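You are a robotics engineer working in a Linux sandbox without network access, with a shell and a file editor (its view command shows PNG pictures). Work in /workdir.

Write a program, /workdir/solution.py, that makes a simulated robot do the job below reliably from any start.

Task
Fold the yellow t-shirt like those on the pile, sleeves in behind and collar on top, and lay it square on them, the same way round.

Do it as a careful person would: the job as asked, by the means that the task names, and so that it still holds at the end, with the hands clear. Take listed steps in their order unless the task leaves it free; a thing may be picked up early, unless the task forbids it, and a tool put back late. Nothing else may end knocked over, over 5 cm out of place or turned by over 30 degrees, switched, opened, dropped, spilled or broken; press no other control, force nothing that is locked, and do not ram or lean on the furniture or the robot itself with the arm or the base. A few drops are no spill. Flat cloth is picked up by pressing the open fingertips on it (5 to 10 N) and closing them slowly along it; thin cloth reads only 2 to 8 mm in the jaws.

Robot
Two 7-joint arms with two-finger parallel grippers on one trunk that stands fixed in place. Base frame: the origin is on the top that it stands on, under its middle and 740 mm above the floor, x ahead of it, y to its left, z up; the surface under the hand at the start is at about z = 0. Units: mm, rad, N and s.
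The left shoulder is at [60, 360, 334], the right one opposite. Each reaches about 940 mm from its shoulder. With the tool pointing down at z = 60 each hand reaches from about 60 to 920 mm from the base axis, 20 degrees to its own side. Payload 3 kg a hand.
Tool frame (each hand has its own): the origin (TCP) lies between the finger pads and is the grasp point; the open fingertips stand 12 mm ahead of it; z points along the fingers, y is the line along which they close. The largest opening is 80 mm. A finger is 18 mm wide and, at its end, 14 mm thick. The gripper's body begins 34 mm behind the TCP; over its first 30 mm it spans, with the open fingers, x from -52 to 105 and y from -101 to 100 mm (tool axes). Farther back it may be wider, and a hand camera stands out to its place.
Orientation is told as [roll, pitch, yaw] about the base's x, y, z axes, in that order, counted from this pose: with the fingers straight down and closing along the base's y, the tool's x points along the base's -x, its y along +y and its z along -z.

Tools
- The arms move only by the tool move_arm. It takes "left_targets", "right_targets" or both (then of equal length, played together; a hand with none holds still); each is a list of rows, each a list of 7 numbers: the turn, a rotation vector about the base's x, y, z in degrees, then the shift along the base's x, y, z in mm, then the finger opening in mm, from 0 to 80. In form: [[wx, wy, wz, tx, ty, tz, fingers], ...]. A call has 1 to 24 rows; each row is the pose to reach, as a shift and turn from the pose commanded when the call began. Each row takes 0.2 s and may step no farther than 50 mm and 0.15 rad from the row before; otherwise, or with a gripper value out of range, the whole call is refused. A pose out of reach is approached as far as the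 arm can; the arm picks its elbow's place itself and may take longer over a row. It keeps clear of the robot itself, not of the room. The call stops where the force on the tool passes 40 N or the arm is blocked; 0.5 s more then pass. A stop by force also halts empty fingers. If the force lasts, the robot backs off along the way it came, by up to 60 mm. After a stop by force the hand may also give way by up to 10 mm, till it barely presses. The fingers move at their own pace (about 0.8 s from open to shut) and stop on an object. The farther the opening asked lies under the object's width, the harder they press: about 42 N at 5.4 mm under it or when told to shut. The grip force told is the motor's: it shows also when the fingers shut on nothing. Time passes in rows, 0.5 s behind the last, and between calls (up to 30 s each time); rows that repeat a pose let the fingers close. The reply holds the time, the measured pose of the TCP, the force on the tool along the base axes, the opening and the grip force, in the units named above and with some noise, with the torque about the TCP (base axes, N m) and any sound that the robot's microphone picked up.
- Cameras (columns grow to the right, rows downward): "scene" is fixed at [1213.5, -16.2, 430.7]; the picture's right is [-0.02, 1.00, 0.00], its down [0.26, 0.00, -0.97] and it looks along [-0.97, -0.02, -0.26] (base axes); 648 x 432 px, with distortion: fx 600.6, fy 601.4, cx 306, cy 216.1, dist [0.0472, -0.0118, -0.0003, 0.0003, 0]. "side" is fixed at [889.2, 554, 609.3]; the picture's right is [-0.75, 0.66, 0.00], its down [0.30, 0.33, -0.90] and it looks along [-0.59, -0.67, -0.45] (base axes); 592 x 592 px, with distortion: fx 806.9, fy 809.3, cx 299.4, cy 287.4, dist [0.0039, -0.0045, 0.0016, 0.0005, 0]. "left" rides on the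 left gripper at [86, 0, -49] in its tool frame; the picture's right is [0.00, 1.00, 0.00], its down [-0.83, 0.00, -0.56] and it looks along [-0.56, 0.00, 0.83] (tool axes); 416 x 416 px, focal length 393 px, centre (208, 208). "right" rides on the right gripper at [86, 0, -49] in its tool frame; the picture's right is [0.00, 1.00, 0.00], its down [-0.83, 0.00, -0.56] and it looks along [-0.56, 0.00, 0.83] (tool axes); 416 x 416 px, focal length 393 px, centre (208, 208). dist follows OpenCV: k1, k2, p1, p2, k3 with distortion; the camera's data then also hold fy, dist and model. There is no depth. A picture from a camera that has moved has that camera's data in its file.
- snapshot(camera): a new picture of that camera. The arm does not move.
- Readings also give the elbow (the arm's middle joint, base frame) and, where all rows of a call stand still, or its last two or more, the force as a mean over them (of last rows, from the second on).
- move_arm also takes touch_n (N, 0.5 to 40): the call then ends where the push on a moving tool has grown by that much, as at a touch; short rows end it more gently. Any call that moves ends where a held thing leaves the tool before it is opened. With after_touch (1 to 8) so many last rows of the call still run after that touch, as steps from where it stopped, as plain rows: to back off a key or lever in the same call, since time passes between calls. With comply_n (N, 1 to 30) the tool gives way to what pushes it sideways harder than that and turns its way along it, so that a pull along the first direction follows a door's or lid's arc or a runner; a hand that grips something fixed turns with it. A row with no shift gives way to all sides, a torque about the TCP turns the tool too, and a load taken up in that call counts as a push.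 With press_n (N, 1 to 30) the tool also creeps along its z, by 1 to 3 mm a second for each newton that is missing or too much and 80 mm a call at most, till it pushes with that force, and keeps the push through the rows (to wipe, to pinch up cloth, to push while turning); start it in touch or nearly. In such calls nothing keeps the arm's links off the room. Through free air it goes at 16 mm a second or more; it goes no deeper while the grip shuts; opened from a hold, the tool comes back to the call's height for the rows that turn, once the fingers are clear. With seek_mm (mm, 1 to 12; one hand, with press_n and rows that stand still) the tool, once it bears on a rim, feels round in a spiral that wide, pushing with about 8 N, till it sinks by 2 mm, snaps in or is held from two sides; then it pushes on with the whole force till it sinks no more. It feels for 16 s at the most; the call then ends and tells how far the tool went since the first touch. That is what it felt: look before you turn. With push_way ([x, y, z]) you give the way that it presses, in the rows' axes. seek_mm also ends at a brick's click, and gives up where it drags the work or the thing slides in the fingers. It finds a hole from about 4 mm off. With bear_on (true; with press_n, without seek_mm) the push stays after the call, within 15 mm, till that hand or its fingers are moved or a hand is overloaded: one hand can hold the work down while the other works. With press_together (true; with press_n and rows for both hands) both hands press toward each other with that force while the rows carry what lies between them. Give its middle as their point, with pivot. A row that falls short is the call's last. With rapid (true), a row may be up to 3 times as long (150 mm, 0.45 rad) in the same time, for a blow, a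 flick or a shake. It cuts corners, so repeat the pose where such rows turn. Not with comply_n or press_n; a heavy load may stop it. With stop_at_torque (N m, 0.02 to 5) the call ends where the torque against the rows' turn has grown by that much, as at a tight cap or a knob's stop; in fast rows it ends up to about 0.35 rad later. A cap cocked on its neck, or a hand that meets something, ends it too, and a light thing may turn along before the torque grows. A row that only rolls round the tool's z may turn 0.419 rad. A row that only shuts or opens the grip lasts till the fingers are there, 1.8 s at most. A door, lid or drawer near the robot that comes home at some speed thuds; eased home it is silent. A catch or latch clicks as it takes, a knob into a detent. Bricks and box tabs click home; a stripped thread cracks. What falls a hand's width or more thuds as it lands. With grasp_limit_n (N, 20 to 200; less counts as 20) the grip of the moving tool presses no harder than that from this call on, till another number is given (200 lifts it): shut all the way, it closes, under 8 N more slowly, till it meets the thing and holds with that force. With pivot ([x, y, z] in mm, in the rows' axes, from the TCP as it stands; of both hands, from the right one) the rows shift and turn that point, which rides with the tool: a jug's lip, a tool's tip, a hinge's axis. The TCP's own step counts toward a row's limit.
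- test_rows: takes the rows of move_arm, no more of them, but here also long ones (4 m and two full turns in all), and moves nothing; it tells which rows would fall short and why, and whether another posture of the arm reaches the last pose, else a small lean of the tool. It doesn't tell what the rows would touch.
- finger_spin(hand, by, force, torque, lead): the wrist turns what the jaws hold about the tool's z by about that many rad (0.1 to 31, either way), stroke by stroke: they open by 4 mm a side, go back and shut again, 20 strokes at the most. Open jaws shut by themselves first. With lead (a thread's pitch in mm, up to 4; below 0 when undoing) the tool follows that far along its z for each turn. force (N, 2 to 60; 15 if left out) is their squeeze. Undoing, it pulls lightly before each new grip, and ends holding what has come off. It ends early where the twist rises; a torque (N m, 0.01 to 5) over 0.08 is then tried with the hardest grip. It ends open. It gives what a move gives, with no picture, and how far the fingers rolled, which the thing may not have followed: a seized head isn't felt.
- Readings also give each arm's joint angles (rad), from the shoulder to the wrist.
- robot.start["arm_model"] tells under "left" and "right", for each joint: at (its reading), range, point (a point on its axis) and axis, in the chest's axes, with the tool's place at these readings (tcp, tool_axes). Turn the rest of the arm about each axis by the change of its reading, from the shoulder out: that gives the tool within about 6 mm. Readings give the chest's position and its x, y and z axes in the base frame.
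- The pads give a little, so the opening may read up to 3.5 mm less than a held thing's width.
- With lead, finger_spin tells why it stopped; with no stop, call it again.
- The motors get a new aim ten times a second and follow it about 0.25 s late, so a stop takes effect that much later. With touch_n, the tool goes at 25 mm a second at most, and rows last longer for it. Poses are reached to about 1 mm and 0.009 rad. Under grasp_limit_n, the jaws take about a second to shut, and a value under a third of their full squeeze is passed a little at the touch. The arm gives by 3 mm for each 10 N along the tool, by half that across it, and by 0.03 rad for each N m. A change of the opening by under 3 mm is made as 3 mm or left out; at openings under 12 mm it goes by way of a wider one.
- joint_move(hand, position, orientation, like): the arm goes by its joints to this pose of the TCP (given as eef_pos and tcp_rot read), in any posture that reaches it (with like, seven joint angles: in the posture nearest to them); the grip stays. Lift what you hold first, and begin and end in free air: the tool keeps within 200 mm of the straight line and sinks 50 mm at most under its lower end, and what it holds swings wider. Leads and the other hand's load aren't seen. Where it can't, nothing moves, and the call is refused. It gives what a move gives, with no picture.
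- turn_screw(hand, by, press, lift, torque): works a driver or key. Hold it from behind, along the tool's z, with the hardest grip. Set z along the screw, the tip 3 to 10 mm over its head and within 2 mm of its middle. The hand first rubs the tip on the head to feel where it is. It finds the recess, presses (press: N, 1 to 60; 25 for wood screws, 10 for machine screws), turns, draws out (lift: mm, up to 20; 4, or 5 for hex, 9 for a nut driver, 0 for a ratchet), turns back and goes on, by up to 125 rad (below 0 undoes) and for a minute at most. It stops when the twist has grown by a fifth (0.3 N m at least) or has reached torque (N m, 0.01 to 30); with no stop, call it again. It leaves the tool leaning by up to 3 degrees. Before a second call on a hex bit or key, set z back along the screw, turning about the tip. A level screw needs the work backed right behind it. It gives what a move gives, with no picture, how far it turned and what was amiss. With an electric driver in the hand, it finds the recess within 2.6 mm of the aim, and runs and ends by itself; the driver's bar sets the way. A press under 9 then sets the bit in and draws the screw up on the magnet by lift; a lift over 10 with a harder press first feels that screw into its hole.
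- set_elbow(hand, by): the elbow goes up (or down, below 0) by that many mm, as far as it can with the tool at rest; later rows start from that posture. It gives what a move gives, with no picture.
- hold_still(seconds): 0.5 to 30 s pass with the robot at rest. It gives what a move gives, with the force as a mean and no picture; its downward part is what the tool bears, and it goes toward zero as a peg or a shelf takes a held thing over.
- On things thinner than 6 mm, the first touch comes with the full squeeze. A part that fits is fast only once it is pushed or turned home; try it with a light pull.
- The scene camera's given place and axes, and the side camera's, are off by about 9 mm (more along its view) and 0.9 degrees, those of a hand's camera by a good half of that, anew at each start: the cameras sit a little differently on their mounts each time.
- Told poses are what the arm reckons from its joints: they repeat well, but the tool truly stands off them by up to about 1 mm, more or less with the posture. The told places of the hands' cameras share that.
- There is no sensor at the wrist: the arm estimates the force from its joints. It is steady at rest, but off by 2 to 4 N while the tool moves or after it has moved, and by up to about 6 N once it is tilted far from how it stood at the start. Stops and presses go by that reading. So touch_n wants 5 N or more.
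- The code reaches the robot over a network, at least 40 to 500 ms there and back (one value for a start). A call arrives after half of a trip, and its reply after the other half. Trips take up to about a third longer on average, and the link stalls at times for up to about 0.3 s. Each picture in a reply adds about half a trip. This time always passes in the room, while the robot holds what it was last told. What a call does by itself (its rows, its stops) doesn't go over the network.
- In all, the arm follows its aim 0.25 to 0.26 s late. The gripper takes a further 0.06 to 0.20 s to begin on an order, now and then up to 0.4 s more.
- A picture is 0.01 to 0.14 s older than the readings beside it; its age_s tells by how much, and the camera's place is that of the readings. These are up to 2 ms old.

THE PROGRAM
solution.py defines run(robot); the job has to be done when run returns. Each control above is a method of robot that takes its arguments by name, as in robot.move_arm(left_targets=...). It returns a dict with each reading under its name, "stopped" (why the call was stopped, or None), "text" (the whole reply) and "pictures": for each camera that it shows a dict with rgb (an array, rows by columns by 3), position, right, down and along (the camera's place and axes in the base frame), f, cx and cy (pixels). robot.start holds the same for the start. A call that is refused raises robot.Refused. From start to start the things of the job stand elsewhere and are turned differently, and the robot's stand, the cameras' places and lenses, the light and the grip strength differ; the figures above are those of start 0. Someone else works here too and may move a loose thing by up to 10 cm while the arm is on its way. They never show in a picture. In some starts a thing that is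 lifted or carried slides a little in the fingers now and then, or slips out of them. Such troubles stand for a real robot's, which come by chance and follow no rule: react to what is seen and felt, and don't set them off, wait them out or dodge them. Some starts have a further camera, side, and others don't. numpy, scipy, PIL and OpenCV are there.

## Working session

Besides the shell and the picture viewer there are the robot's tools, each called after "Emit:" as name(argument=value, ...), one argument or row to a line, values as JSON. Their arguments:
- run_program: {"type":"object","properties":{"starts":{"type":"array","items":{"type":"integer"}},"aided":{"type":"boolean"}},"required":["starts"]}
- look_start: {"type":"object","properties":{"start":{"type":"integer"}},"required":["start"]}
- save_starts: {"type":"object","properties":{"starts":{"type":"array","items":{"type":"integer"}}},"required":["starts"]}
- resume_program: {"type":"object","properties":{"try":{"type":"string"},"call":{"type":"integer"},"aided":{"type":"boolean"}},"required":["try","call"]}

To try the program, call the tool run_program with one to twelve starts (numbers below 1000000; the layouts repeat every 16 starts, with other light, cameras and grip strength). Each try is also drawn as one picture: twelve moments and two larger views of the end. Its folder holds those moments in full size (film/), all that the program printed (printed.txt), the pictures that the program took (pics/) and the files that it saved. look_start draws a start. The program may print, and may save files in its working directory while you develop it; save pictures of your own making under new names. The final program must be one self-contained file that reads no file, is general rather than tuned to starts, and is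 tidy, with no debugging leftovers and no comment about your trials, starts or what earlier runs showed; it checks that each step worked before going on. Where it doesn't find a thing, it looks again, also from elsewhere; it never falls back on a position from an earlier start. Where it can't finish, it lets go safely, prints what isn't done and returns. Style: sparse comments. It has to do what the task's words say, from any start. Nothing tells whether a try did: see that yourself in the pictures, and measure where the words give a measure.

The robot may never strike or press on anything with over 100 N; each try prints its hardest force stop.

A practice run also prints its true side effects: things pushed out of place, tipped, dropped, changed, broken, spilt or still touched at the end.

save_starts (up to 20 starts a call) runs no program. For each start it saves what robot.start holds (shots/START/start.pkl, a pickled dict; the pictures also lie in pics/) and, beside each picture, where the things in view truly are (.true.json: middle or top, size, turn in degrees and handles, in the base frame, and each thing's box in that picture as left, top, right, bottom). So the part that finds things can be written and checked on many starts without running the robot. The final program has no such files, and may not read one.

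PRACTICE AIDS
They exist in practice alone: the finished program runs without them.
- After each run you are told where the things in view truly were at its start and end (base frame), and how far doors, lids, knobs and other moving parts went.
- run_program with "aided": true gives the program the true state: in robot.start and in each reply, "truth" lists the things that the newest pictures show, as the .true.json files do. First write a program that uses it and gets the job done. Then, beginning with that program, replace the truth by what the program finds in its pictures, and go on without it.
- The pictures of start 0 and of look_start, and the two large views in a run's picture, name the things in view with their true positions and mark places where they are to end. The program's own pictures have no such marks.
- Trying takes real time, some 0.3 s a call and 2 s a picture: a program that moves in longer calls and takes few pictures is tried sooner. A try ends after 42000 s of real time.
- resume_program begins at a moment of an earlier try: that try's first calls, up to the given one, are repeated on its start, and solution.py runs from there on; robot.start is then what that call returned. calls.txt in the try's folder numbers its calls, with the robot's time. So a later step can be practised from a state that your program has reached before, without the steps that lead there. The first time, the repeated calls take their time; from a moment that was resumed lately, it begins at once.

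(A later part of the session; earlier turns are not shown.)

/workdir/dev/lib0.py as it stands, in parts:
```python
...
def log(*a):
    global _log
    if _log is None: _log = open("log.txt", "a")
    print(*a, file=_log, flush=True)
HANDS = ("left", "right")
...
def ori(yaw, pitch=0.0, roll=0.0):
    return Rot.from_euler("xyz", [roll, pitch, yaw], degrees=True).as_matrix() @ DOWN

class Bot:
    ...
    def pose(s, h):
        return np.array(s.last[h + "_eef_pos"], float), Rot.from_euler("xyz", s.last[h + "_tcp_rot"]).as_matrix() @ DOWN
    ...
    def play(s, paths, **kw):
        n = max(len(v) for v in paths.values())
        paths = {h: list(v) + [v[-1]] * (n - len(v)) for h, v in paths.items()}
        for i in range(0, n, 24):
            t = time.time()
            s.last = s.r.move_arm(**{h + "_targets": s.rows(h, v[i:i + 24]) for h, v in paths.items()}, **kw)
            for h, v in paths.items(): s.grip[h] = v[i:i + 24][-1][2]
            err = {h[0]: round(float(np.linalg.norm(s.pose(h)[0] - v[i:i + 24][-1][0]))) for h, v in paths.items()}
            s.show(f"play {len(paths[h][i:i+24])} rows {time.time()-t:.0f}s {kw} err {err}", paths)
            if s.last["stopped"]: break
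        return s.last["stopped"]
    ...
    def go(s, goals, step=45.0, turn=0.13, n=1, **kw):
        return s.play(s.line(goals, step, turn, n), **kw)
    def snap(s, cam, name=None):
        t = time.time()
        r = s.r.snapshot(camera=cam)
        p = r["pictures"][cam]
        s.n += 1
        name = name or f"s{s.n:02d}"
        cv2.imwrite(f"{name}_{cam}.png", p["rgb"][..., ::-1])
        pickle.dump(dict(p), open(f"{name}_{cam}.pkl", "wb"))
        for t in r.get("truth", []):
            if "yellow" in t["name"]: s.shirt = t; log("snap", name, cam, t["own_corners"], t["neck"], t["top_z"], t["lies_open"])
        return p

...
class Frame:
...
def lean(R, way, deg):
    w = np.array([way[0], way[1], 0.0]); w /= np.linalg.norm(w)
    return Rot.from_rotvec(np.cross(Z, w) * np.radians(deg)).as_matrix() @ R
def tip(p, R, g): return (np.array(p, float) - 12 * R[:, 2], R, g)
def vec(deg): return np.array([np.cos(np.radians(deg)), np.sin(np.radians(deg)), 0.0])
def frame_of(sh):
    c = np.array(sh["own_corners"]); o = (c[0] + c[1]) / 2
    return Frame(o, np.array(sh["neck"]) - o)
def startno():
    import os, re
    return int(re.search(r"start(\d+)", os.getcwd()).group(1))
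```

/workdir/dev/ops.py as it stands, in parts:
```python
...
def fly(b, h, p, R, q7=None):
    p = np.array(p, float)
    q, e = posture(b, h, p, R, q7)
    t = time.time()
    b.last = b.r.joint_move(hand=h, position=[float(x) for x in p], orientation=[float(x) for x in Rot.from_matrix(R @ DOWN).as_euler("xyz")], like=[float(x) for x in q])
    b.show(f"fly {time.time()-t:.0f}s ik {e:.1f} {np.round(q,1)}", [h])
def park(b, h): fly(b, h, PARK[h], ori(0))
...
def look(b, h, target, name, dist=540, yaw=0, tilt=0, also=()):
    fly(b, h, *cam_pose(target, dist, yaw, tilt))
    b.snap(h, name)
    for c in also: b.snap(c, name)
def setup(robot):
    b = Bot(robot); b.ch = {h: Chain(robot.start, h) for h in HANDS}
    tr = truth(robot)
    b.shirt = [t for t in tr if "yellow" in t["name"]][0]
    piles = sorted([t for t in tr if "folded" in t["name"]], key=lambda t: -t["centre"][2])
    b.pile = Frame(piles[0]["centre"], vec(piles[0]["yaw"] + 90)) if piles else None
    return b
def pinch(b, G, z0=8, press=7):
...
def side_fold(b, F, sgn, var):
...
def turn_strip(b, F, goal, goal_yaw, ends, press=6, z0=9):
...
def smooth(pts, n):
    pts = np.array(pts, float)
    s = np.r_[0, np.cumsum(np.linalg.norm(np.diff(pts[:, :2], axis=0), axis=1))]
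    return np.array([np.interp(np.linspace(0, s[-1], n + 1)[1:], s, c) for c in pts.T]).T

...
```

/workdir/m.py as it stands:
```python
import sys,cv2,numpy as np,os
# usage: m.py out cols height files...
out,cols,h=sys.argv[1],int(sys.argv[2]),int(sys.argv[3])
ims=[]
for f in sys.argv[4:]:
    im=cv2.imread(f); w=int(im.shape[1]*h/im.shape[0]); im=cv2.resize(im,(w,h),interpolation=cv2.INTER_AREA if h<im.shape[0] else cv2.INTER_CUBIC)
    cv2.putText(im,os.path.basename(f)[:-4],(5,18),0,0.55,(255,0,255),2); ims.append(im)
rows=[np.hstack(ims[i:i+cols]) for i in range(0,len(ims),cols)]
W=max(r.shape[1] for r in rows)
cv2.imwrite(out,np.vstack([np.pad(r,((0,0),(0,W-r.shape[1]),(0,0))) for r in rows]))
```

Emit:
run_program(
  starts=[6,22,38,54,70,86,102,118],
  aided=true,
)

```text
start 6: the program ran to its end; ended at 108 s after 47 calls; force stops 0; side effects: beach tee is still touched; picture: runs/008_start6/film.png
truly, at the start (base frame, mm): yellow t-shirt middle [431.0, 19.0, 2.0], its own corners (two of the hem, then the upper outer ends) [[265.0, -174.0, 2.0], [197.0, 119.0, 3.0], [477.0, 266.0, 3.0], [581.0, -182.0, 3.0]], the middle of its top edge [606.0, 60.0, 2.0], 100% lying open; folded t-shirt middle [391.0, -389.0, 30.0], turned -77.0 degrees; folded t-shirt middle [395.0, -379.0, 10.0], turned -79.0 degrees
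truly, at the end (base frame, mm): yellow t-shirt middle [539.0, -191.0, 263.0], its own corners (two of the hem, then the upper outer ends) [[554.0, -166.0, 66.0], [585.0, -239.0, 70.0], [519.0, -147.0, 345.0], [558.0, -96.0, 305.0]], the middle of its top edge [531.0, -201.0, 429.0], 8% lying open; folded t-shirt middle [391.0, -389.0, 30.0], turned -77.0 degrees
EXC Refused('row 1 steps farther than a row can; nothing moved')

start 22: the program ran to its end; ended at 100 s after 47 calls; force stops 0; side effects: beach tee is still touched; picture: runs/008_start22/film.png
truly, at the start (base frame, mm): yellow t-shirt middle [431.0, 19.0, 2.0], its own corners (two of the hem, then the upper outer ends) [[265.0, -174.0, 2.0], [197.0, 119.0, 3.0], [477.0, 266.0, 3.0], [581.0, -182.0, 3.0]], the middle of its top edge [606.0, 60.0, 2.0], 100% lying open; folded t-shirt middle [391.0, -388.0, 30.0], turned -77.0 degrees; folded t-shirt middle [395.0, -379.0, 10.0], turned -79.0 degrees
truly, at the end (base frame, mm): yellow t-shirt middle [536.0, -190.0, 263.0], its own corners (two of the hem, then the upper outer ends) [[538.0, -179.0, 69.0], [566.0, -243.0, 60.0], [517.0, -147.0, 337.0], [556.0, -104.0, 307.0]], the middle of its top edge [525.0, -193.0, 433.0], 7% lying open; folded t-shirt middle [391.0, -388.0, 30.0], turned -77.0 degrees
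EXC Refused('row 1 steps farther than a row can; nothing moved')

start 38: the program ran to its end; ended at 100 s after 47 calls; force stops 0; side effects: beach tee is still touched; picture: runs/008_start38/film.png
truly, at the start (base frame, mm): yellow t-shirt middle [431.0, 19.0, 2.0], its own corners (two of the hem, then the upper outer ends) [[265.0, -174.0, 2.0], [197.0, 119.0, 3.0], [477.0, 266.0, 3.0], [581.0, -182.0, 3.0]], the middle of its top edge [606.0, 60.0, 2.0], 100% lying open; folded t-shirt middle [391.0, -389.0, 30.0], turned -77.0 degrees; folded t-shirt middle [395.0, -379.0, 10.0], turned -79.0 degrees
truly, at the end (base frame, mm): yellow t-shirt middle [540.0, -204.0, 264.0], its own corners (two of the hem, then the upper outer ends) [[548.0, -199.0, 73.0], [578.0, -271.0, 65.0], [531.0, -197.0, 312.0], [555.0, -98.0, 307.0]], the middle of its top edge [525.0, -200.0, 421.0], 9% lying open; folded t-shirt middle [391.0, -389.0, 30.0], turned -77.0 degrees; folded t-shirt middle [395.0, -379.0, 10.0], turned -79.0 degrees
EXC Refused('row 1 steps farther than a row can; nothing moved')

start 54: the program ran to its end; ended at 83 s after 35 calls; force stops 0; side effects: none; picture: runs/008_start54/film.png
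truly, at the start (base frame, mm): yellow t-shirt middle [431.0, 19.0, 2.0], its own corners (two of the hem, then the upper outer ends) [[265.0, -174.0, 2.0], [197.0, 119.0, 3.0], [477.0, 266.0, 3.0], [581.0, -182.0, 3.0]], the middle of its top edge [606.0, 60.0, 2.0], 100% lying open; folded t-shirt middle [391.0, -388.0, 30.0], turned -77.0 degrees; folded t-shirt middle [395.0, -379.0, 10.0], turned -79.0 degrees
truly, at the end (base frame, mm): yellow t-shirt middle [425.0, 4.0, 7.0], its own corners (two of the hem, then the upper outer ends) [[615.0, 40.0, 15.0], [625.0, -6.0, 16.0], [334.0, 57.0, 5.0], [337.0, -61.0, 16.0]], the middle of its top edge [246.0, -15.0, 2.0], 52% lying open; folded t-shirt middle [395.0, -379.0, 10.0], turned -79.0 degrees; folded t-shirt middle [391.0, -388.0, 30.0], turned -77.0 degrees
EXC Refused('it found no way there; nothing moved')

start 70: the program ran to its end; ended at 85 s after 35 calls; force stops 0; side effects: none; picture: runs/008_start70/film.png
truly, at the start (base frame, mm): yellow t-shirt middle [431.0, 19.0, 2.0], its own corners (two of the hem, then the upper outer ends) [[265.0, -174.0, 2.0], [197.0, 119.0, 3.0], [477.0, 266.0, 3.0], [581.0, -182.0, 3.0]], the middle of its top edge [606.0, 60.0, 2.0], 100% lying open; folded t-shirt middle [391.0, -389.0, 30.0], turned -77.0 degrees; folded t-shirt middle [395.0, -379.0, 10.0], turned -79.0 degrees
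truly, at the end (base frame, mm): yellow t-shirt middle [425.0, 2.0, 7.0], its own corners (two of the hem, then the upper outer ends) [[612.0, 23.0, 16.0], [626.0, -11.0, 16.0], [323.0, 50.0, 5.0], [333.0, -59.0, 16.0]], the middle of its top edge [245.0, -13.0, 2.0], 52% lying open; folded t-shirt middle [395.0, -379.0, 10.0], turned -79.0 degrees; folded t-shirt middle [391.0, -389.0, 30.0], turned -77.0 degrees
EXC Refused('it found no way there; nothing moved')

start 86: the program ran to its end; ended at 116 s after 58 calls; force stops 0; side effects: none; picture: runs/008_start86/film.png
truly, at the start (base frame, mm): yellow t-shirt middle [431.0, 19.0, 2.0], its own corners (two of the hem, then the upper outer ends) [[265.0, -174.0, 2.0], [197.0, 119.0, 3.0], [477.0, 266.0, 3.0], [581.0, -182.0, 3.0]], the middle of its top edge [606.0, 60.0, 2.0], 100% lying open; folded t-shirt middle [391.0, -389.0, 30.0], turned -77.0 degrees; folded t-shirt middle [395.0, -379.0, 10.0], turned -79.0 degrees
truly, at the end (base frame, mm): yellow t-shirt middle [398.0, -386.0, 59.0], its own corners (two of the hem, then the upper outer ends) [[493.0, -302.0, 26.0], [511.0, -470.0, 45.0], [373.0, -382.0, 49.0], [372.0, -382.0, 53.0]], the middle of its top edge [471.0, -373.0, 56.0], 28% lying open; folded t-shirt middle [391.0, -389.0, 30.0], turned -77.0 degrees; folded t-shirt middle [395.0, -379.0, 10.0], turned -79.0 degrees

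start 102: the program ran to its end; ended at 124 s after 58 calls; force stops 0; side effects: none; picture: runs/008_start102/film.png
truly, at the start (base frame, mm): yellow t-shirt middle [431.0, 19.0, 2.0], its own corners (two of the hem, then the upper outer ends) [[265.0, -174.0, 2.0], [197.0, 119.0, 3.0], [477.0, 266.0, 3.0], [581.0, -182.0, 3.0]], the middle of its top edge [606.0, 60.0, 2.0], 100% lying open; folded t-shirt middle [391.0, -389.0, 30.0], turned -77.0 degrees; folded t-shirt middle [395.0, -379.0, 10.0], turned -79.0 degrees
truly, at the end (base frame, mm): yellow t-shirt middle [394.0, -392.0, 52.0], its own corners (two of the hem, then the upper outer ends) [[492.0, -357.0, 50.0], [502.0, -442.0, 9.0], [343.0, -404.0, 50.0], [359.0, -326.0, 54.0]], the middle of its top edge [472.0, -359.0, 64.0], 30% lying open; folded t-shirt middle [391.0, -389.0, 30.0], turned -77.0 degrees; folded t-shirt middle [395.0, -379.0, 10.0], turned -79.0 degrees

start 118: the program ran to its end; ended at 79 s after 35 calls; force stops 0; side effects: none; picture: runs/008_start118/film.png
truly, at the start (base frame, mm): yellow t-shirt middle [431.0, 19.0, 2.0], its own corners (two of the hem, then the upper outer ends) [[265.0, -174.0, 2.0], [197.0, 119.0, 3.0], [477.0, 266.0, 3.0], [581.0, -182.0, 3.0]], the middle of its top edge [606.0, 60.0, 2.0], 100% lying open; folded t-shirt middle [391.0, -389.0, 30.0], turned -77.0 degrees; folded t-shirt middle [395.0, -379.0, 10.0], turned -79.0 degrees
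truly, at the end (base frame, mm): yellow t-shirt middle [426.0, 1.0, 7.0], its own corners (two of the hem, then the upper outer ends) [[618.0, 43.0, 11.0], [623.0, -3.0, 16.0], [323.0, 44.0, 5.0], [329.0, -59.0, 10.0]], the middle of its top edge [246.0, -16.0, 2.0], 52% lying open; folded t-shirt middle [395.0, -379.0, 10.0], turned -79.0 degrees; folded t-shirt middle [391.0, -389.0, 30.0], turned -77.0 degrees
EXC Refused('it found no way there; nothing moved')
```

```bash
cd /workdir; for s in 86 102; do python3 m.py view/r$s.png 4 400 runs/008_start$s/{f2_left,cp_left,cp_right,chang_side,cover_side,clay1_side,clay2_side,final_right}.png; done; python3 -c "
import cv2,numpy as np
cv2.imwrite('view/a.png',np.vstack([cv2.imread(f'view/r{s}.png') for s in (86,102)]))"; for s in 6 86 102 54; do echo == $s; grep -A60 '^strip' runs/008_start$s/log.txt | grep -v '^ *File\|^ *[~^]' | cut -c1-200 | head -42; done
```

```text
== 6
strip [629.23893962  17.43114855] -175.00000000000003 [621.  10.] [246. -16.]
fly 2s ik 0.0 [ 1.  -0.2  0.   2.9 -0.   0.4 -0.5] t=86.2
     l [253.5, 55.4, 161.9] [  3.  -4. -86.] F [0.8, 2.3, -0.7] op 80.0 0.0 q [ 1.  -0.2  0.   2.9 -0.   0.4 -0.5]
fly 1s ik 0.0 [ 0.9 -0.3 -0.   3.   0.   0.4 -0.7] t=89.0
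     r [263.6, -85.4, 162.3] [-3. -4. 94.] F [0.7, -1.0, -1.0] op 79.8 0.0 q [ 0.9 -0.3  0.   3.   0.   0.4 -0.7]
play 1 rows 1s {} err {'l': 0, 'r': 0} t=90.4
     l [253.9, 55.7, 162.0] [  3.  -4. -86.] F [0.8, 2.38, -0.82] op 50.0 0.1 q [ 1.  -0.3  0.   2.9 -0.   0.4 -0.5]
     r [263.7, -85.5, 162.3] [-3. -4. 94.] F [0.61, -1.07, -0.92] op 49.8 0.1 q [ 0.9 -0.3  0.   3.   0.   0.4 -0.7]
play 4 rows 3s {} err {'l': 1, 'r': 1} t=92.2
     l [253.6, 55.7, 22.5] [  3.  -4. -86.] F [-0.2, 0.7, 1.1] op 50.0 0.1 q [ 1.1  0.3 -0.1  2.8 -0.2 -0.1 -0.3]
     r [263.1, -86.2, 21.9] [-3. -4. 94.] F [0.1, 0.0, -0.4] op 49.8 0.0 q [ 0.9  0.3  0.1  2.9  0.1 -0.1 -0.8]
play 15 rows 46s {'press_n': 8} err {'l': 7, 'r': 7} t=96.0
     l [275.8, 55.0, 15.5] [  7.  -4. -87.] F [-2.5, 0.2, 8.0] op 5.5 5.8 q [ 1.2  0.4 -0.3  2.8 -0.2 -0.2 -0.3]
     r [285.4, -83.2, 14.9] [-7. -4. 94.] F [-1.9, -0.1, 7.1] op 5.5 6.1 q [ 1.   0.4 -0.1  2.9  0.1 -0.2 -0.8]
snap cp left [[611.0, 38.0, 15.0], [619.0, -19.0, 17.0], [330.0, 57.0, 9.0], [330.0, -59.0, 17.0]] [269.0, -18.0, 21.0] 33.0 0.48
snap cp right [[611.0, 38.0, 15.0], [619.0, -19.0, 17.0], [330.0, 57.0, 9.0], [330.0, -59.0, 17.0]] [269.0, -18.0, 21.0] 33.0 0.48
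play 16 rows 45s {} err {'l': 3, 'r': 3} t=102.2
     l [590.4, 80.2, 422.4] [  0.  -4. -86.] F [-0.5, -0.7, -1.0] op 3.5 32.0 q [ 2.4 -0.3 -1.8  1.7 -0.3  1.3 -0.8]
     r [600.1, -62.7, 422.0] [-0. -4. 94.] F [-0.1, 0.4, -0.3] op 3.5 31.5 q [ 1.   0.2 -0.5  1.6  0.2  1.3 -1.2]
snap chang side [[610.0, 44.0, 62.0], [632.0, -22.0, 68.0], [585.0, 70.0, 350.0], [634.0, 97.0, 304.0]] [585.0, 3.0, 424.0] 438.0 0.08
snap chang scene [[636.0, 44.0, 65.0], [654.0, -17.0, 70.0], [587.0, 70.0, 349.0], [633.0, 98.0, 304.0]] [586.0, 3.0, 424.0] 438.0 0.1
play 23 rows 20s {} err {'l': 187, 'r': 168} t=106.3
     l [525.9, -118.4, 423.6] [-11. -15. -81.] F [0.0, 0.8, -0.8] op 3.5 32.2 q [ 2.9 -0.9 -1.6  1.5 -0.6  1.4 -0.3]
     r [543.1, -275.2, 424.6] [12. -4. 99.] F [-0.4, 1.2, -0.2] op 3.5 31.6 q [ 0.8 -0.1 -0.6  1.9  0.   1.5 -1.5]
snap cover side [[550.0, -164.0, 65.0], [593.0, -233.0, 72.0], [519.0, -147.0, 345.0], [556.0, -98.0, 304.0]] [531.0, -202.0, 429.0] 443.0 0.08
snap cover scene [[552.0, -166.0, 66.0], [574.0, -241.0, 69.0], [519.0, -147.0, 345.0], [555.0, -96.0, 304.0]] [531.0, -201.0, 429.0] 443.0 0.08
Traceback (most recent call last):
Refused: row 1 steps farther than a row can; nothing moved

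== 86
strip [629.23893962  17.43114855] -175.00000000000003 [622.   9.] [246. -15.]
fly 2s ik 0.0 [ 1.  -0.2 -0.   2.9  0.   0.4 -0.5] t=78.3
     l [261.2, 56.4, 161.6] [  2.  -4. -86.] F [1.8, 1.6, 0.2] op 79.7 0.0 q [ 1.  -0.2  0.   2.9  0.   0.4 -0.5]
fly 1s ik 0.0 [ 0.9 -0.3 -0.   2.9  0.   0.4 -0.7] t=80.8
     r [269.6, -84.9, 161.7] [-2. -4. 94.] F [0.7, 0.3, -0.3] op 79.6 0.0 q [ 0.9 -0.3  0.   2.9  0.   0.4 -0.7]
play 1 rows 1s {} err {'l': 0, 'r': 0} t=82.2
     l [261.5, 56.4, 161.8] [  2.  -4. -86.] F [1.82, 1.63, 0.31] op 35.5 0.0 q [ 1.  -0.2  0.   2.9  0.   0.4 -0.5]
     r [269.7, -84.8, 161.9] [-2. -4. 94.] F [0.73, 0.35, -0.29] op 35.5 0.0 q [ 0.9 -0.3  0.   2.9  0.   0.4 -0.7]
play 4 rows 3s {} err {'l': 0, 'r': 1} t=83.7
     l [261.3, 57.3, 21.8] [  2.  -4. -87.] F [0.3, 0.9, 0.1] op 35.5 0.1 q [ 1.   0.3  0.   2.8  0.  -0.1 -0.5]
     r [271.1, -83.7, 21.8] [-2. -4. 94.] F [-0.5, 0.7, 0.6] op 35.5 0.0 q [ 0.8  0.3  0.1  2.9  0.3 -0.1 -0.9]
play 12 rows 22s {'press_n': 8} err {'l': 6, 'r': 6} t=86.7
     l [276.0, 56.9, 16.0] [  4.  -4. -86.] F [-1.2, -1.9, 9.8] op 4.8 5.6 q [ 1.   0.4 -0.1  2.8  0.  -0.1 -0.5]
     r [285.8, -82.7, 16.0] [-4. -4. 94.] F [-4.0, 1.6, 4.9] op 4.2 33.9 q [ 0.9  0.4  0.1  2.8  0.3 -0.2 -1. ]
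snap cp left [[614.0, 29.0, 15.0], [621.0, -16.0, 16.0], [316.0, 41.0, 6.0], [316.0, -53.0, 14.0]] [263.0, -13.0, 3.0] 37.0 0.49
snap cp right [[614.0, 29.0, 15.0], [621.0, -16.0, 16.0], [316.0, 41.0, 6.0], [316.0, -53.0, 14.0]] [263.0, -14.0, 3.0] 37.0 0.49
play 16 rows 42s {} err {'l': 3, 'r': 4} t=92.0
     l [591.8, 79.3, 421.8] [  0.  -4. -86.] F [-0.7, -0.9, -0.7] op 2.4 33.8 q [ 0.1  0.1  0.4  1.7  0.   1.3 -1. ]
     r [599.5, -63.8, 420.9] [-0. -4. 94.] F [-1.5, 0.9, -1.7] op 4.2 33.8 q [ 0.8  0.2 -0.3  1.7  0.1  1.3 -1.2]
snap chang side [[669.0, 102.0, 65.0], [670.0, -35.0, 66.0], [586.0, 52.0, 338.0], [629.0, -5.0, 312.0]] [582.0, 6.0, 408.0] 429.0 0.12
snap chang scene [[643.0, 102.0, 61.0], [639.0, -33.0, 62.0], [582.0, 51.0, 338.0], [625.0, -5.0, 310.0]] [582.0, 6.0, 408.0] 429.0 0.1
play 23 rows 33s {} err {'l': 1, 'r': 1} t=97.7
     l [465.0, -295.2, 423.1] [-20. -25. -77.] F [-0.67, -1.37, 0.37] op 2.4 33.9 q [ 0.5  0.7  0.7  1.1  0.1  1.2 -0.5]
     r [498.3, -436.4, 423.9] [ 20.  -4. 103.] F [-1.41, 1.67, -1.55] op 4.1 34.6 q [ 0.6 -0.2 -0.6  1.9 -0.1  1.7 -1.9]
snap cover side [[516.0, -295.0, 64.0], [526.0, -415.0, 62.0], [457.0, -345.0, 326.0], [499.0, -376.0, 314.0]] [466.0, -372.0, 416.0] 432.0 0.11
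snap cover scene [[516.0, -295.0, 65.0], [523.0, -413.0, 62.0], [457.0, -345.0, 326.0], [499.0, -376.0, 314.0]] [466.0, -372.0, 416.0] 432.0 0.1
play 14 rows 27s {} err {'l': 1, 'r': 1} t=101.5
     l [291.9, -336.6, 237.1] [-35. -25. -77.] F [-1.9, -2.0, 3.2] op 2.4 34.0 q [ 0.5  0.7  0.8  1.6  0.3  0.7 -0.6]
     r [324.0, -477.5, 238.8] [ 35.  -4. 103.] F [0.6, 1.4, -2.2] op 4.1 33.7 q [ 0.4 -0.4 -0.7  2.6 -0.4  1.5 -1.8]
snap clay1 side [[491.0, -303.0, 26.0], [510.0, -470.0, 44.0], [298.0, -383.0, 135.0], [331.0, -414.0, 128.0]] [289.0, -413.0, 232.0] 246.0 0.32
play 12 rows 25s {} err {'l': 1, 'r': 0} t=104.8
     l [426.7, -303.6, 75.6] [-25. -25. -77.] F [-1.1, -2.5, 3.2] op 2.4 33.9 q [ 0.5  1.   0.6  1.4  0.1  0.6 -0.7]
     r [459.2, -445.9, 75.7] [ 25.  -4. 103.] F [-0.2, 0.7, 0.2] op 4.1 33.5 q [ 0.5  0.4 -0.6  2.4  0.2  0.9 -2.1]
snap clay2 side [[492.0, -302.0, 27.0], [510.0, -470.0, 46.0], [373.0, -382.0, 50.0], [373.0, -382.0, 53.0]] [426.0, -382.0, 73.0] 96.0 0.27
snap clay2 left [[492.0, -301.0, 27.0], [510.0, -470.0, 46.0], [373.0, -382.0, 50.0], [373.0, -382.0, 53.0]] [426.0, -382.0, 73.0] 96.0 0.27
snap clay2 right [[492.0, -301.0, 27.0], [510.0, -470.0, 46.0], [373.0, -382.0, 50.0], [373.0, -382.0, 53.0]] [426.0, -382.0, 73.0] 96.0 0.27
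play 10 rows 20s {} err {'l': 2, 'r': 1} t=108.1
     l [508.7, -284.5, 184.3] [-10. -25. -77.] F [-2.2, -0.6, 0.1] op 32.5 0.1 q [ 0.6  0.8  0.5  1.4  0.1  0.7 -0.6]
     r [541.8, -426.8, 187.8] [ 10.  -4. 103.] F [-0.4, 0.8, -1.2] op 32.1 0.1 q [ 0.5  0.1 -0.6  2.3  0.1  0.9 -2. ]
play 1 rows 1s {} err {'l': 1, 'r': 1} t=109.5
     l [509.0, -284.7, 185.1] [-10. -25. -77.] F [-2.44, -0.01, 0.25] op 80.1 0.1 q [ 0.6  0.8  0.5  1.4  0.1  0.7 -0.6]
     r [541.7, -426.6, 186.8] [ 10.  -4. 103.] F [-0.43, 0.61, -1.68] op 80.1 0.1 q [ 0.5  0.2 -0.6  2.3  0.1  0.9 -2. ]
== 102
strip [629.23893962  17.43114855] -175.00000000000003 [622.5   9.5] [245. -15.]
fly 2s ik 0.0 [ 1.  -0.3  0.   2.9 -0.   0.4 -0.5] t=82.4
     l [247.5, 58.3, 161.9] [  3.  -4. -86.] F [1.4, -0.5, 1.0] op 80.0 0.0 q [ 1.  -0.3  0.   2.9 -0.   0.4 -0.5]
fly 1s ik 0.0 [ 0.9 -0.3 -0.   3.   0.   0.4 -0.7] t=85.0
     r [256.9, -87.4, 161.7] [-3. -4. 94.] F [2.0, -0.4, -0.1] op 80.0 0.0 q [ 0.9 -0.3  0.   3.   0.   0.4 -0.7]
play 1 rows 1s {} err {'l': 0, 'r': 0} t=86.9
     l [247.4, 58.4, 162.0] [  3.  -4. -86.] F [1.1, 0.26, 0.67] op 38.4 0.1 q [ 1.  -0.3  0.   2.9 -0.   0.4 -0.5]
     r [257.0, -87.4, 161.7] [-3. -4. 94.] F [1.95, -0.5, -0.02] op 38.4 0.0 q [ 0.9 -0.3  0.   3.   0.   0.4 -0.7]
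play 4 rows 2s {} err {'l': 1, 'r': 0} t=88.4
     l [248.3, 57.9, 21.8] [  3.  -4. -86.] F [0.4, -0.7, -0.4] op 38.4 0.1 q [ 1.1  0.3 -0.1  2.8 -0.3 -0.1 -0.3]
     r [257.5, -87.0, 21.6] [-3. -4. 94.] F [1.5, -0.4, -0.2] op 38.4 0.0 q [ 0.9  0.3  0.   2.9  0.1 -0.2 -0.7]
play 13 rows 26s {'press_n': 8} err {'l': 7, 'r': 7} t=91.7
     l [263.4, 58.5, 15.4] [  6.  -4. -87.] F [-1.9, -2.2, 9.4] op 2.3 43.2 q [ 1.2  0.4 -0.3  2.8 -0.2 -0.2 -0.3]
     r [273.2, -85.0, 15.3] [-6. -4. 94.] F [-2.2, -1.8, 14.2] op 2.9 16.9 q [ 1.   0.4 -0.1  2.9  0.1 -0.2 -0.8]
snap cp left [[612.0, 31.0, 16.0], [622.0, -15.0, 16.0], [312.0, 43.0, 5.0], [326.0, -65.0, 13.0]] [255.0, -8.0, 8.0] 30.0 0.49
snap cp right [[612.0, 31.0, 16.0], [622.0, -15.0, 16.0], [312.0, 43.0, 5.0], [326.0, -65.0, 13.0]] [255.0, -8.0, 8.0] 30.0 0.49
play 16 rows 36s {} err {'l': 3, 'r': 2} t=97.3
     l [589.5, 81.2, 432.9] [ -0.  -4. -86.] F [0.8, -1.8, -0.8] op 2.3 42.5 q [ 0.3  0.1  0.2  1.7  0.   1.3 -1. ]
     r [598.1, -66.0, 433.6] [-0. -4. 94.] F [1.5, -0.1, -0.2] op 2.9 16.7 q [ 0.8  0.2 -0.4  1.6  0.1  1.3 -1.2]
snap chang side [[637.0, 27.0, 68.0], [648.0, -7.0, 61.0], [589.0, 61.0, 355.0], [640.0, 92.0, 303.0]] [585.0, 16.0, 427.0] 441.0 0.09
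snap chang scene [[597.0, 28.0, 64.0], [603.0, -9.0, 58.0], [582.0, 61.0, 356.0], [628.0, 95.0, 299.0]] [585.0, 16.0, 427.0] 441.0 0.07
play 23 rows 30s {} err {'l': 1, 'r': 1} t=103.4
     l [464.8, -293.6, 433.5] [-20. -25. -77.] F [-0.7, -1.96, -3.53] op 2.1 43.5 q [ 0.6  0.6  0.4  1.1  0.3  1.2 -0.5]
     r [498.8, -438.5, 434.5] [ 20.  -4. 103.] F [-0.6, -2.14, 0.7] op 2.9 16.5 q [ 0.6 -0.2 -0.7  1.9 -0.2  1.7 -1.9]
snap cover side [[490.0, -366.0, 73.0], [519.0, -397.0, 58.0], [453.0, -328.0, 342.0], [503.0, -287.0, 305.0]] [469.0, -362.0, 431.0] 444.0 0.08
snap cover scene [[488.0, -366.0, 73.0], [523.0, -393.0, 59.0], [452.0, -328.0, 342.0], [501.0, -287.0, 305.0]] [469.0, -362.0, 431.0] 444.0 0.08
play 14 rows 28s {} err {'l': 1, 'r': 1} t=107.6
     l [291.2, -333.5, 249.2] [-35. -25. -77.] F [-0.1, -2.1, -0.8] op 2.1 43.5 q [ 0.6  0.6  0.6  1.6  0.5  0.8 -0.7]
     r [324.7, -479.5, 249.5] [ 35.  -4. 103.] F [1.2, -1.2, -0.1] op 2.9 16.1 q [ 0.5 -0.4 -0.7  2.6 -0.4  1.5 -1.8]
snap clay1 side [[492.0, -357.0, 51.0], [502.0, -444.0, 7.0], [313.0, -405.0, 110.0], [323.0, -319.0, 124.0]] [296.0, -402.0, 248.0] 259.0 0.33
play 12 rows 28s {} err {'l': 1, 'r': 1} t=111.2
     l [436.8, -300.2, 74.5] [-25. -25. -77.] F [0.6, -2.5, -1.4] op 2.1 43.0 q [ 0.6  1.   0.4  1.4  0.4  0.7 -0.9]
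     r [470.7, -444.7, 75.9] [ 25.  -4. 103.] F [1.1, -2.7, 0.5] op 2.9 16.4 q [ 0.5  0.4 -0.7  2.3  0.2  0.9 -2.1]
snap clay2 side [[492.0, -357.0, 51.0], [501.0, -442.0, 9.0], [344.0, -404.0, 50.0], [360.0, -326.0, 53.0]] [437.0, -370.0, 77.0] 87.0 0.3
snap clay2 left [[492.0, -357.0, 51.0], [501.0, -442.0, 9.0], [344.0, -404.0, 50.0], [360.0, -326.0, 53.0]] [437.0, -370.0, 77.0] 87.0 0.3
snap clay2 right [[492.0, -357.0, 51.0], [501.0, -442.0, 9.0], [344.0, -404.0, 50.0], [360.0, -326.0, 53.0]] [437.0, -370.0, 77.0] 87.0 0.3
play 10 rows 18s {} err {'l': 1, 'r': 1} t=115.0
     l [519.6, -279.7, 185.3] [-10. -25. -77.] F [-0.1, -2.3, -5.2] op 32.1 0.1 q [ 0.7  0.8  0.3  1.4  0.2  0.7 -0.7]
     r [552.2, -426.9, 186.9] [ 10.  -4. 103.] F [1.2, -0.4, -0.3] op 31.7 0.0 q [ 0.5  0.2 -0.7  2.2  0.2  0.9 -2.1]
play 1 rows 1s {} err {'l': 1, 'r': 0} t=116.3
     l [519.4, -280.2, 186.1] [-10. -25. -77.] F [0.61, -0.85, -3.67] op 80.0 0.0 q [ 0.7  0.8  0.3  1.4  0.2  0.7 -0.7]
     r [552.4, -426.8, 186.7] [ 10.  -4. 103.] F [1.34, 0.08, -0.52] op 80.0 0.1 q [ 0.5  0.2 -0.7  2.2  0.2  0.9 -2.1]
== 54
strip [629.23893962  17.43114855] -175.00000000000003 [620.  17.] [246. -15.]
fly 2s ik 0.0 [ 0.4  0.5  0.   1.8  0.1  0.9 -1.2] t=82.5
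     r [628.0, -48.7, 161.9] [ 4. -3. 95.] F [0.3, 1.0, 0.1] op 80.1 0.0 q [ 0.4  0.5  0.1  1.8  0.   0.9 -1.2]
Traceback (most recent call last):
Refused: it found no way there; nothing moved
```

View /workdir/view/a.png

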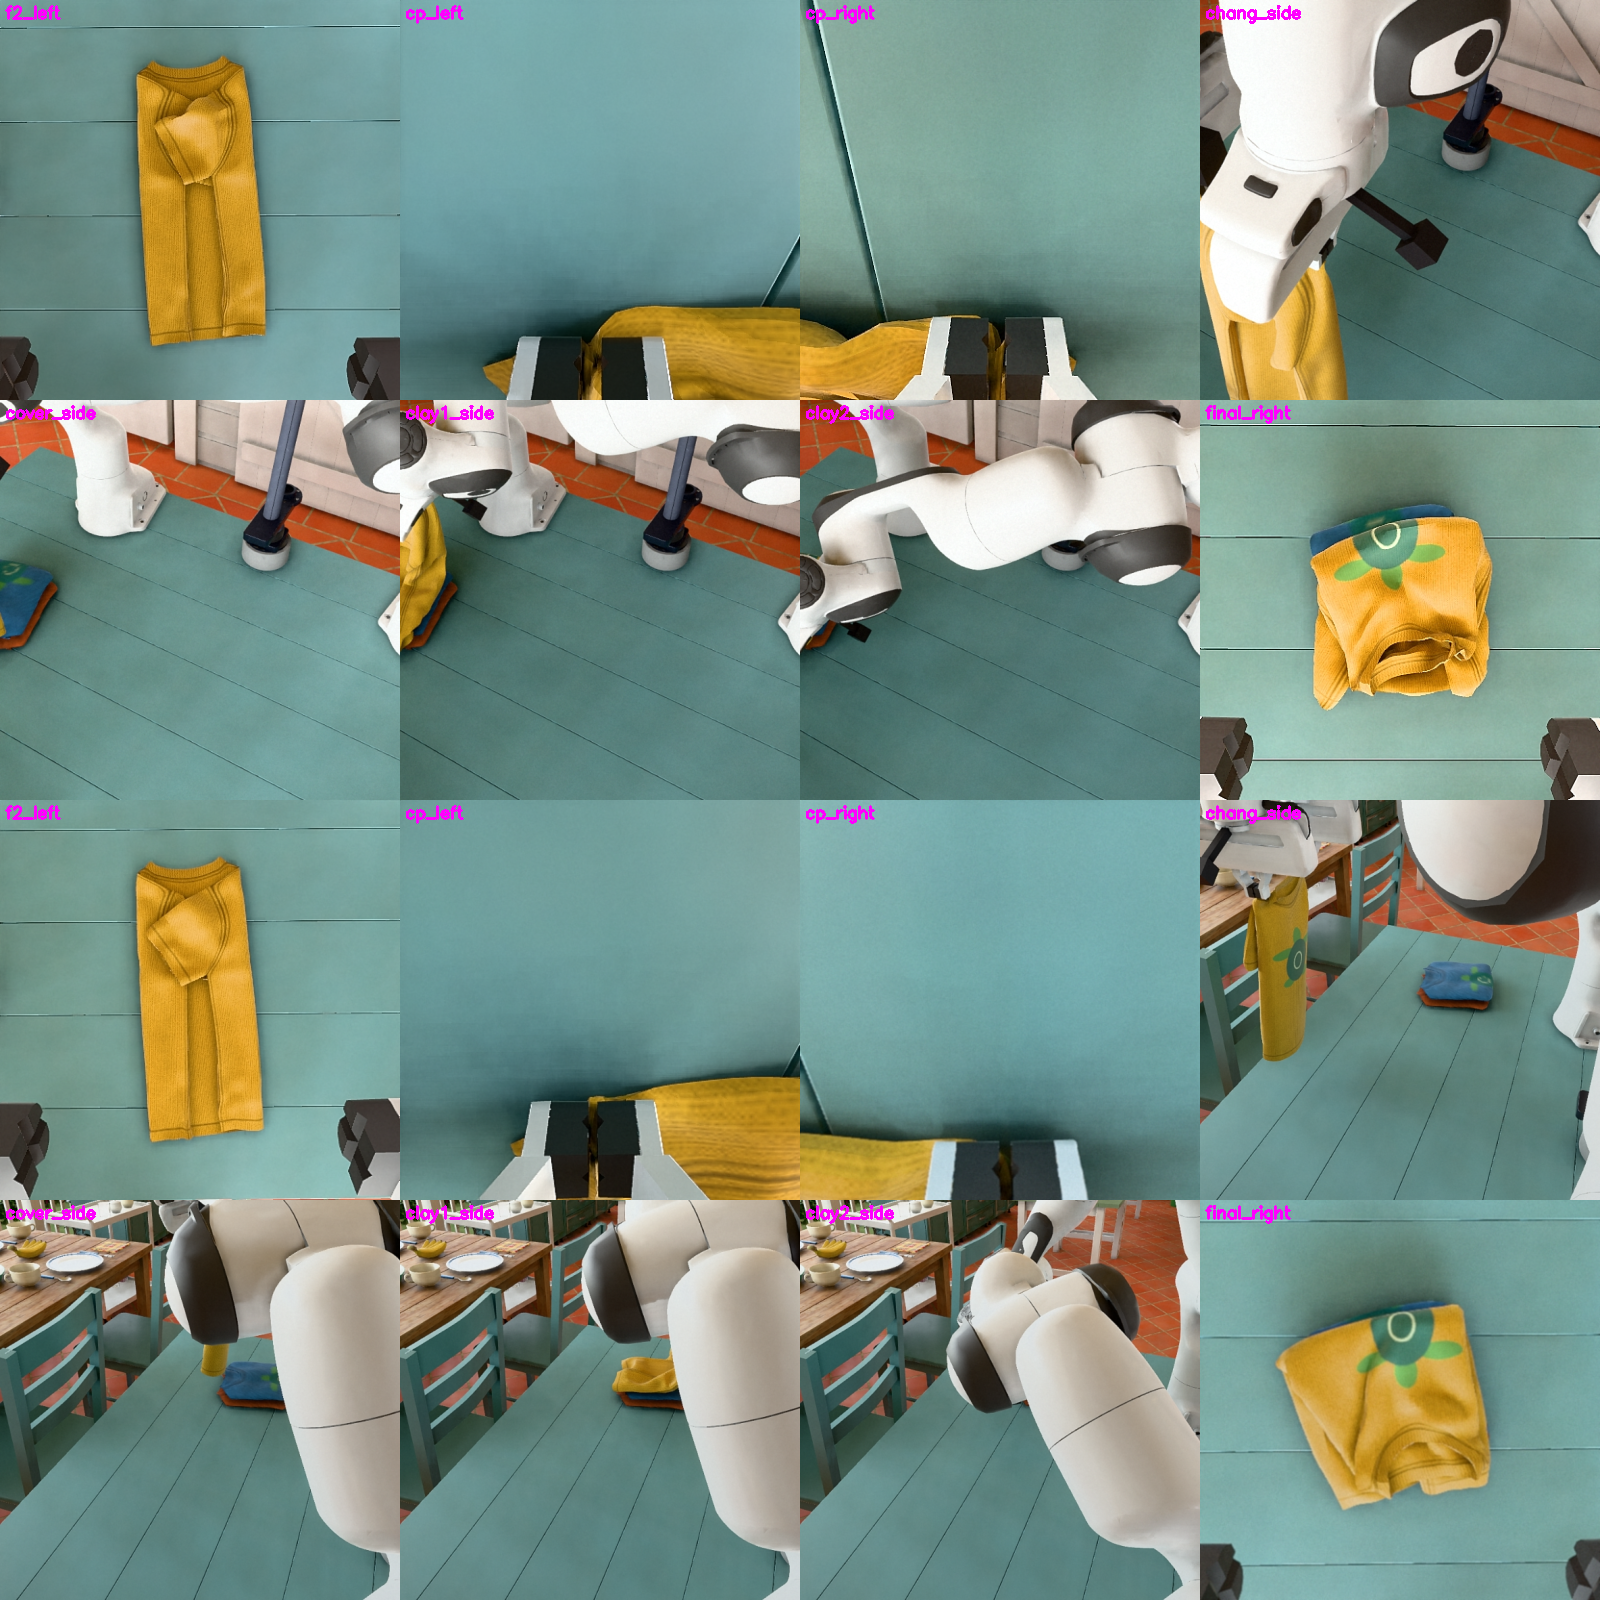

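```bash
cd /workdir && cat >> dev/ops.py <<'E'

def turn_pack(b, h, c0, yaw0, c1, yaw1, hand_yaw, q7, press=6, z0=16, w=80):
    c0, c1 = np.array([*c0[:2], 0.]), np.array([*c1[:2], 0.])
    fly(b, h, *tip(c0 + Z * 150, ori(hand_yaw), 0)[:2], q7)
    b.go({h: (None, None, w)})
    b.go({h: tip(c0 + Z * z0, ori(hand_yaw), w)})
    turn = yaw1 - yaw0
    N = int(max(abs(turn) / 8, np.linalg.norm(c1 - c0) / 25)) + 1
    b.play({h: [tip(c0 + Z * z0, ori(hand_yaw), w)] * 5}, press_n=press)
    z = b.pose(h)[0][2] - 12
    rows = [tip(c0 + (c1 - c0) * t + Z * z, ori(hand_yaw + turn * t), w) for t in np.arange(1, N + 1) / N]
    b.play({h: rows[:24]}, press_n=press)
    if N > 24:
        dz = b.pose(h)[0][2] - 12 - z
        b.play({h: [(p + Z * dz, R, g) for p, R, g in rows[24:]]}, press_n=press)
    b.go({h: (b.pose(h)[0] + Z * 135, None, w)})

def end_pinch(b, F, edge, var, z0):
    # F.d points out of the pinched end
    sl = 1 if F.n[1] > 0 else -1
    sg = {"left": sl, "right": -sl}
    G = {h: dict(E=F(edge, s * var["v"]), n=vec(F.yaw), yaw=F.yaw - 90 * s, w=var["w"], m=var["m"], roll=var["roll"], more=var["more"], t=var.get("t", 3), side=(s * F.n, var.get("apart", 4))) for h, s in sg.items()}
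    pinch(b, G, z0=z0, press=var.get("press", 8))
    return sg

def pair(sg, v, c, yaw, fwd, apart=(4, 4), grip=0):
    d = vec(yaw); n = vec(yaw + 90)
    return {h: tip(c + s * v * n, lean(lean(ori(yaw - 90 * s), d, fwd), s * n, a), grip) for (h, s), a in zip(sg.items(), apart)}
def run_rows(b, rows, what):
    if b.play({h: [r[h] for r in rows] for h in HANDS}): raise RuntimeError(what + " stopped")

def fold_over(b, F, edge, land, var):
    # F.d points out of the pinched end, which goes from u=edge to u=land
    sg = end_pinch(b, F, edge, var, 10)
    u0, u1 = edge - var["m"] + 3, land + var["m"] - 3
    L = (u0 - u1) / 2; N = 20
    rows = [pair(sg, var["v"], F((u0 + u1) / 2 + L * np.cos(np.pi * t), 0, 3 + 0.8 * L * np.sin(np.pi * t) + 22 * t), F.yaw, (var["roll"] + var["more"]) * (1 - t) - 20 * t, (4 + 4 * t, 4 + 4 * t)) for t in np.arange(1, N + 1) / N]
    run_rows(b, rows, "fold")
    rel = [(6, 0, 14, 18), (14, -2, 7, 30), (22, -5, 0, 30), (34, -7, 0, 30), (46, -8, 0, 30), (58, -8, 0, 30), (70, -8, 0, 30), (76, 10, 0, 30), (76, 50, 0, 30), (76, 95, 0, 30), (76, 140, 0, 30)]
    run_rows(b, [pair(sg, var["v"], F(u1 - a, 0, 25 + z), F.yaw, -f, (8, 8), w) for a, z, f, w in rel], "release")
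    for h in HANDS: park(b, h)

def carry3(b, F, edge, L, P, var, flip):
    # F.d points out of the collar end; L: from the edge to the fold
    sg = end_pinch(b, F, edge, var, 18)
    v = var["v"]
    for h in sg: b.snap(h, "cp")
    ug = edge - var["m"]; L = L - var["m"]
    k = -1 if flip else 1          # lean toward the pile's collar end
    H = L + 41 + 30
    f0 = var["roll"] + var["more"]
    rows = []
    N = 12
    for t in np.arange(1, N + 1) / N:
        t = 0.5 * t + 0.25 * (1 - np.cos(np.pi * t))
        x = L * (0.7 * t + 0.3 * (1 - np.cos(t * np.pi / 2))); z = (H - 8) * (0.7 * t + 0.3 * np.sin(t * np.pi / 2))
        rows.append(pair(sg, v, F(ug - x * 0.9, 0, 8 + z), F.yaw, f0 * (1 - t) + k * 25 * t, (4 + 4 * t,) * 2))
    run_rows(b, rows, "lift")
    b.snap("side", "chang"); b.snap("scene", "chang")
    c0 = F(ug - 0.9 * L, 0, H)
    yaw = P.yaw + 180 * flip
    turn = (yaw - F.yaw + 180) % 360 - 180
    s0 = var.get("s0", -85)
    c1 = P(s0, 0, H)
    N = 22; rows = []
    for i in range(1, N + 1):
        t = i / N; t = t - np.sin(2 * np.pi * t) / (2 * np.pi) * 0.8
        rows.append(pair(sg, v, c0 + (c1 - c0) * t, F.yaw + turn * t, k * (25 + 5 * t), (8 + 12 * t, 8 - 4 * t)))
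    run_rows(b, rows + [rows[-1]] * 2, "turn")
    b.snap("side", "cover"); b.snap("scene", "cover")
    send = 100 - (401 - 385) - var["m"]
    pts = [(s0, L + 30), (s0, L + 4)]
    for t in np.linspace(0, 1, 20):
        pts.append((s0 + (send - s0) * (0.5 * t + 0.5 * np.sin(t * np.pi / 2)), 18 + (L - 18) * (0.5 * (1 - t) + 0.5 * np.cos(t * np.pi / 2))))
    run_rows(b, [pair(sg, v, P(s, 0, 41 + h), yaw, k * (30 - 10 * (i + 1) / 14), (20, 4)) for i, (s, h) in enumerate(smooth(pts, 14))], "lay")
    b.snap("side", "clay2")
    for h in sg: b.snap(h, "clay2")
    rel = [(7, 2, 16, 22), (15, 3, 10, 38), (24, 3, 5, 38), (38, 2, 5, 38), (52, 2, 5, 38), (66, 2, 5, 38), (80, 2, 5, 38), (92, 6, 5, 38), (96, 30, 5, 38), (96, 70, 5, 38), (96, 110, 5, 38)]
    run_rows(b, [pair(sg, v, P(send + a, 0, 41 + 18 + z), yaw, k * f, (20, 6), w) for a, z, f, w in rel], "release")
    b.go({h: (None, None, 80) for h in HANDS})
    park(b, "left")
    look(b, "right", P(0, 0, 50), "final", 350, 0, 0, ("side",))
    look(b, "right", P(0, 0, 45), "finalb", 300, 90, 55)
E
cat > dev/e6.py <<'E'

def run(robot):
    try: (probe if startno() // 16 == 11 else run2)(robot)
    except Exception as e:
        import traceback; log(traceback.format_exc()); print("EXC", repr(e)[:200])
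def probe(robot):
    b = setup(robot)
    sg = {"left": 1, "right": -1}
    for x in (300, 400, 500, 600):
        for ap in (0, 4, 8):
            park(b, "left"); park(b, "right")
            G = pair(sg, 130, np.array([x, 0, 150.]), 0, 0, (ap, ap), 40)
            for h in sg: fly(b, h, *G[h][:2])
            rows = [pair(sg, v, np.array([x, 0, 150.]), 0, 0, (ap, ap), 40) for v in (100, 90, 80, 75, 70, 65, 60, 55, 50)]
            r = robot.test_rows(**{h + "_targets": b.rows(h, [q[h] for q in rows]) for h in sg})
            log("PROBE", x, ap, r["text"], [k for k in r if k != "text"])
def run2(robot):
    b = setup(robot)
    F = frame_of(b.shirt)
    k = startno() // 16
    rel2 = [(6, 0, 0.7, 18), (14, -2, 0.35, 30), (22, -4, 0, 30), (34, -4, 0, 30), (46, -4, 0, 30), (58, -4, 0, 30), (66, 10, 0, 30), (66, 50, 0, 30), (66, 95, 0, 30), (66, 140, 0, 30)]
    S = dict(w=30, m=20, roll=3, h=18, rel=rel2)
    C = [dict(flip=1, land=372, v=70, w=52, m=36, roll=8, more=8),
         dict(flip=1, land=372, v=70, w=62, m=46, roll=7, more=12),
         dict(flip=1, land=385, v=70, w=52, m=36, roll=10, more=14),
         dict(flip=1, land=385, v=70, w=66, m=50, roll=8, more=16),
         dict(flip=1, land=365, v=70, w=58, m=42, roll=8, more=4),
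         dict(flip=1, land=378, v=70, w=46, m=30, roll=14, more=8),
         dict(flip=1, land=378, v=70, w=56, m=40, roll=8, more=6, press=14),
         dict(flip=0, land=10, v=70, w=52, m=36, roll=8, more=8),
         dict(flip=0, land=0, v=70, w=52, m=36, roll=10, more=14),
         dict(flip=0, land=10, v=70, w=62, m=46, roll=7, more=12),
         dict(flip=0, land=0, v=70, w=46, m=30, roll=12, more=8)][k]
    park(b, "left"); park(b, "right")
    side_fold(b, F, 1, S)
    b.snap("side", "f1")
    c = np.array(b.shirt["own_corners"])
    hem, sl = c[0][:2], c[3][:2]
    ang = np.arctan2(*(sl - hem)[::-1]) - np.arctan2(-80, 306)
    d = np.array([np.cos(ang), np.sin(ang)])
    F = Frame(hem + 150 * np.array([-d[1], d[0]]), d)
    side_fold(b, F, -1, S)
    def strip():
        b.snap("side", "f2")
        c = np.array(b.shirt["own_corners"]); hem = (c[0] + c[1])[:2] / 2; nk = np.array(b.shirt["neck"][:2])
        d = (nk - hem) / np.linalg.norm(nk - hem)
        return Frame(nk - 385 * d, d)
    F = strip()
    if C["flip"]:
        fold_over(b, Frame(F(0, 0), -F.d), 0, -C["land"], dict(v=68, w=36, m=24, roll=4, more=2))
        b.go({h: (None, None, 80) for h in HANDS})
        look(b, "left", F(280, 0), "f3", 400); park(b, "left")
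        nk = np.array(b.shirt["neck"][:2])
        turn_pack(b, "right", nk - 100 * F.d, F.yaw, (440, 0), 190, F.yaw, 0.8)
        look(b, "right", (440, 0, 0), "f4", 400); park(b, "right")
        nk = np.array(b.shirt["neck"][:2]); c = np.array(b.shirt["centre"][:2])
        log("pack", nk, c, np.degrees(np.arctan2(*(nk - c)[::-1])))
        d = vec(190)[:2]
        carry3(b, Frame(nk - 385 * d, d), 385, 385 - C["land"] / 2 - 5, b.pile, C, 1)
    else:
        F = turn_strip(b, F, (430, 0), 190, {"right": (25, 0), "left": (345, 180)})
        park(b, "right"); park(b, "left")
        F = strip()
        fold_over(b, F, 384, C["land"], dict(v=72, w=38, m=26, roll=3, more=3))
        b.go({h: (None, None, 80) for h in HANDS})
        look(b, "left", F(100, 0), "f3", 400); park(b, "left")
        turn_pack(b, "right", F(100, 0), 10, (340, 0), 10, 10, None)
        look(b, "right", (340, 0, 0), "f4", 400); park(b, "right")
        c = np.array(b.shirt["own_corners"]); hem = (c[0] + c[1])[:2] / 2
        d = vec(10)[:2]; hem = np.array([340, 0]) + d * ((hem - [340, 0]) @ d)
        carry3(b, Frame(hem, d), 0, (384 + C["land"]) / 2 - 5, b.pile, C, 0)
E
cat dev/lib0.py dev/kin.py dev/ops.py dev/e6.py > solution.py; python3 -c "import solution"
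```

```text
(no output)
```

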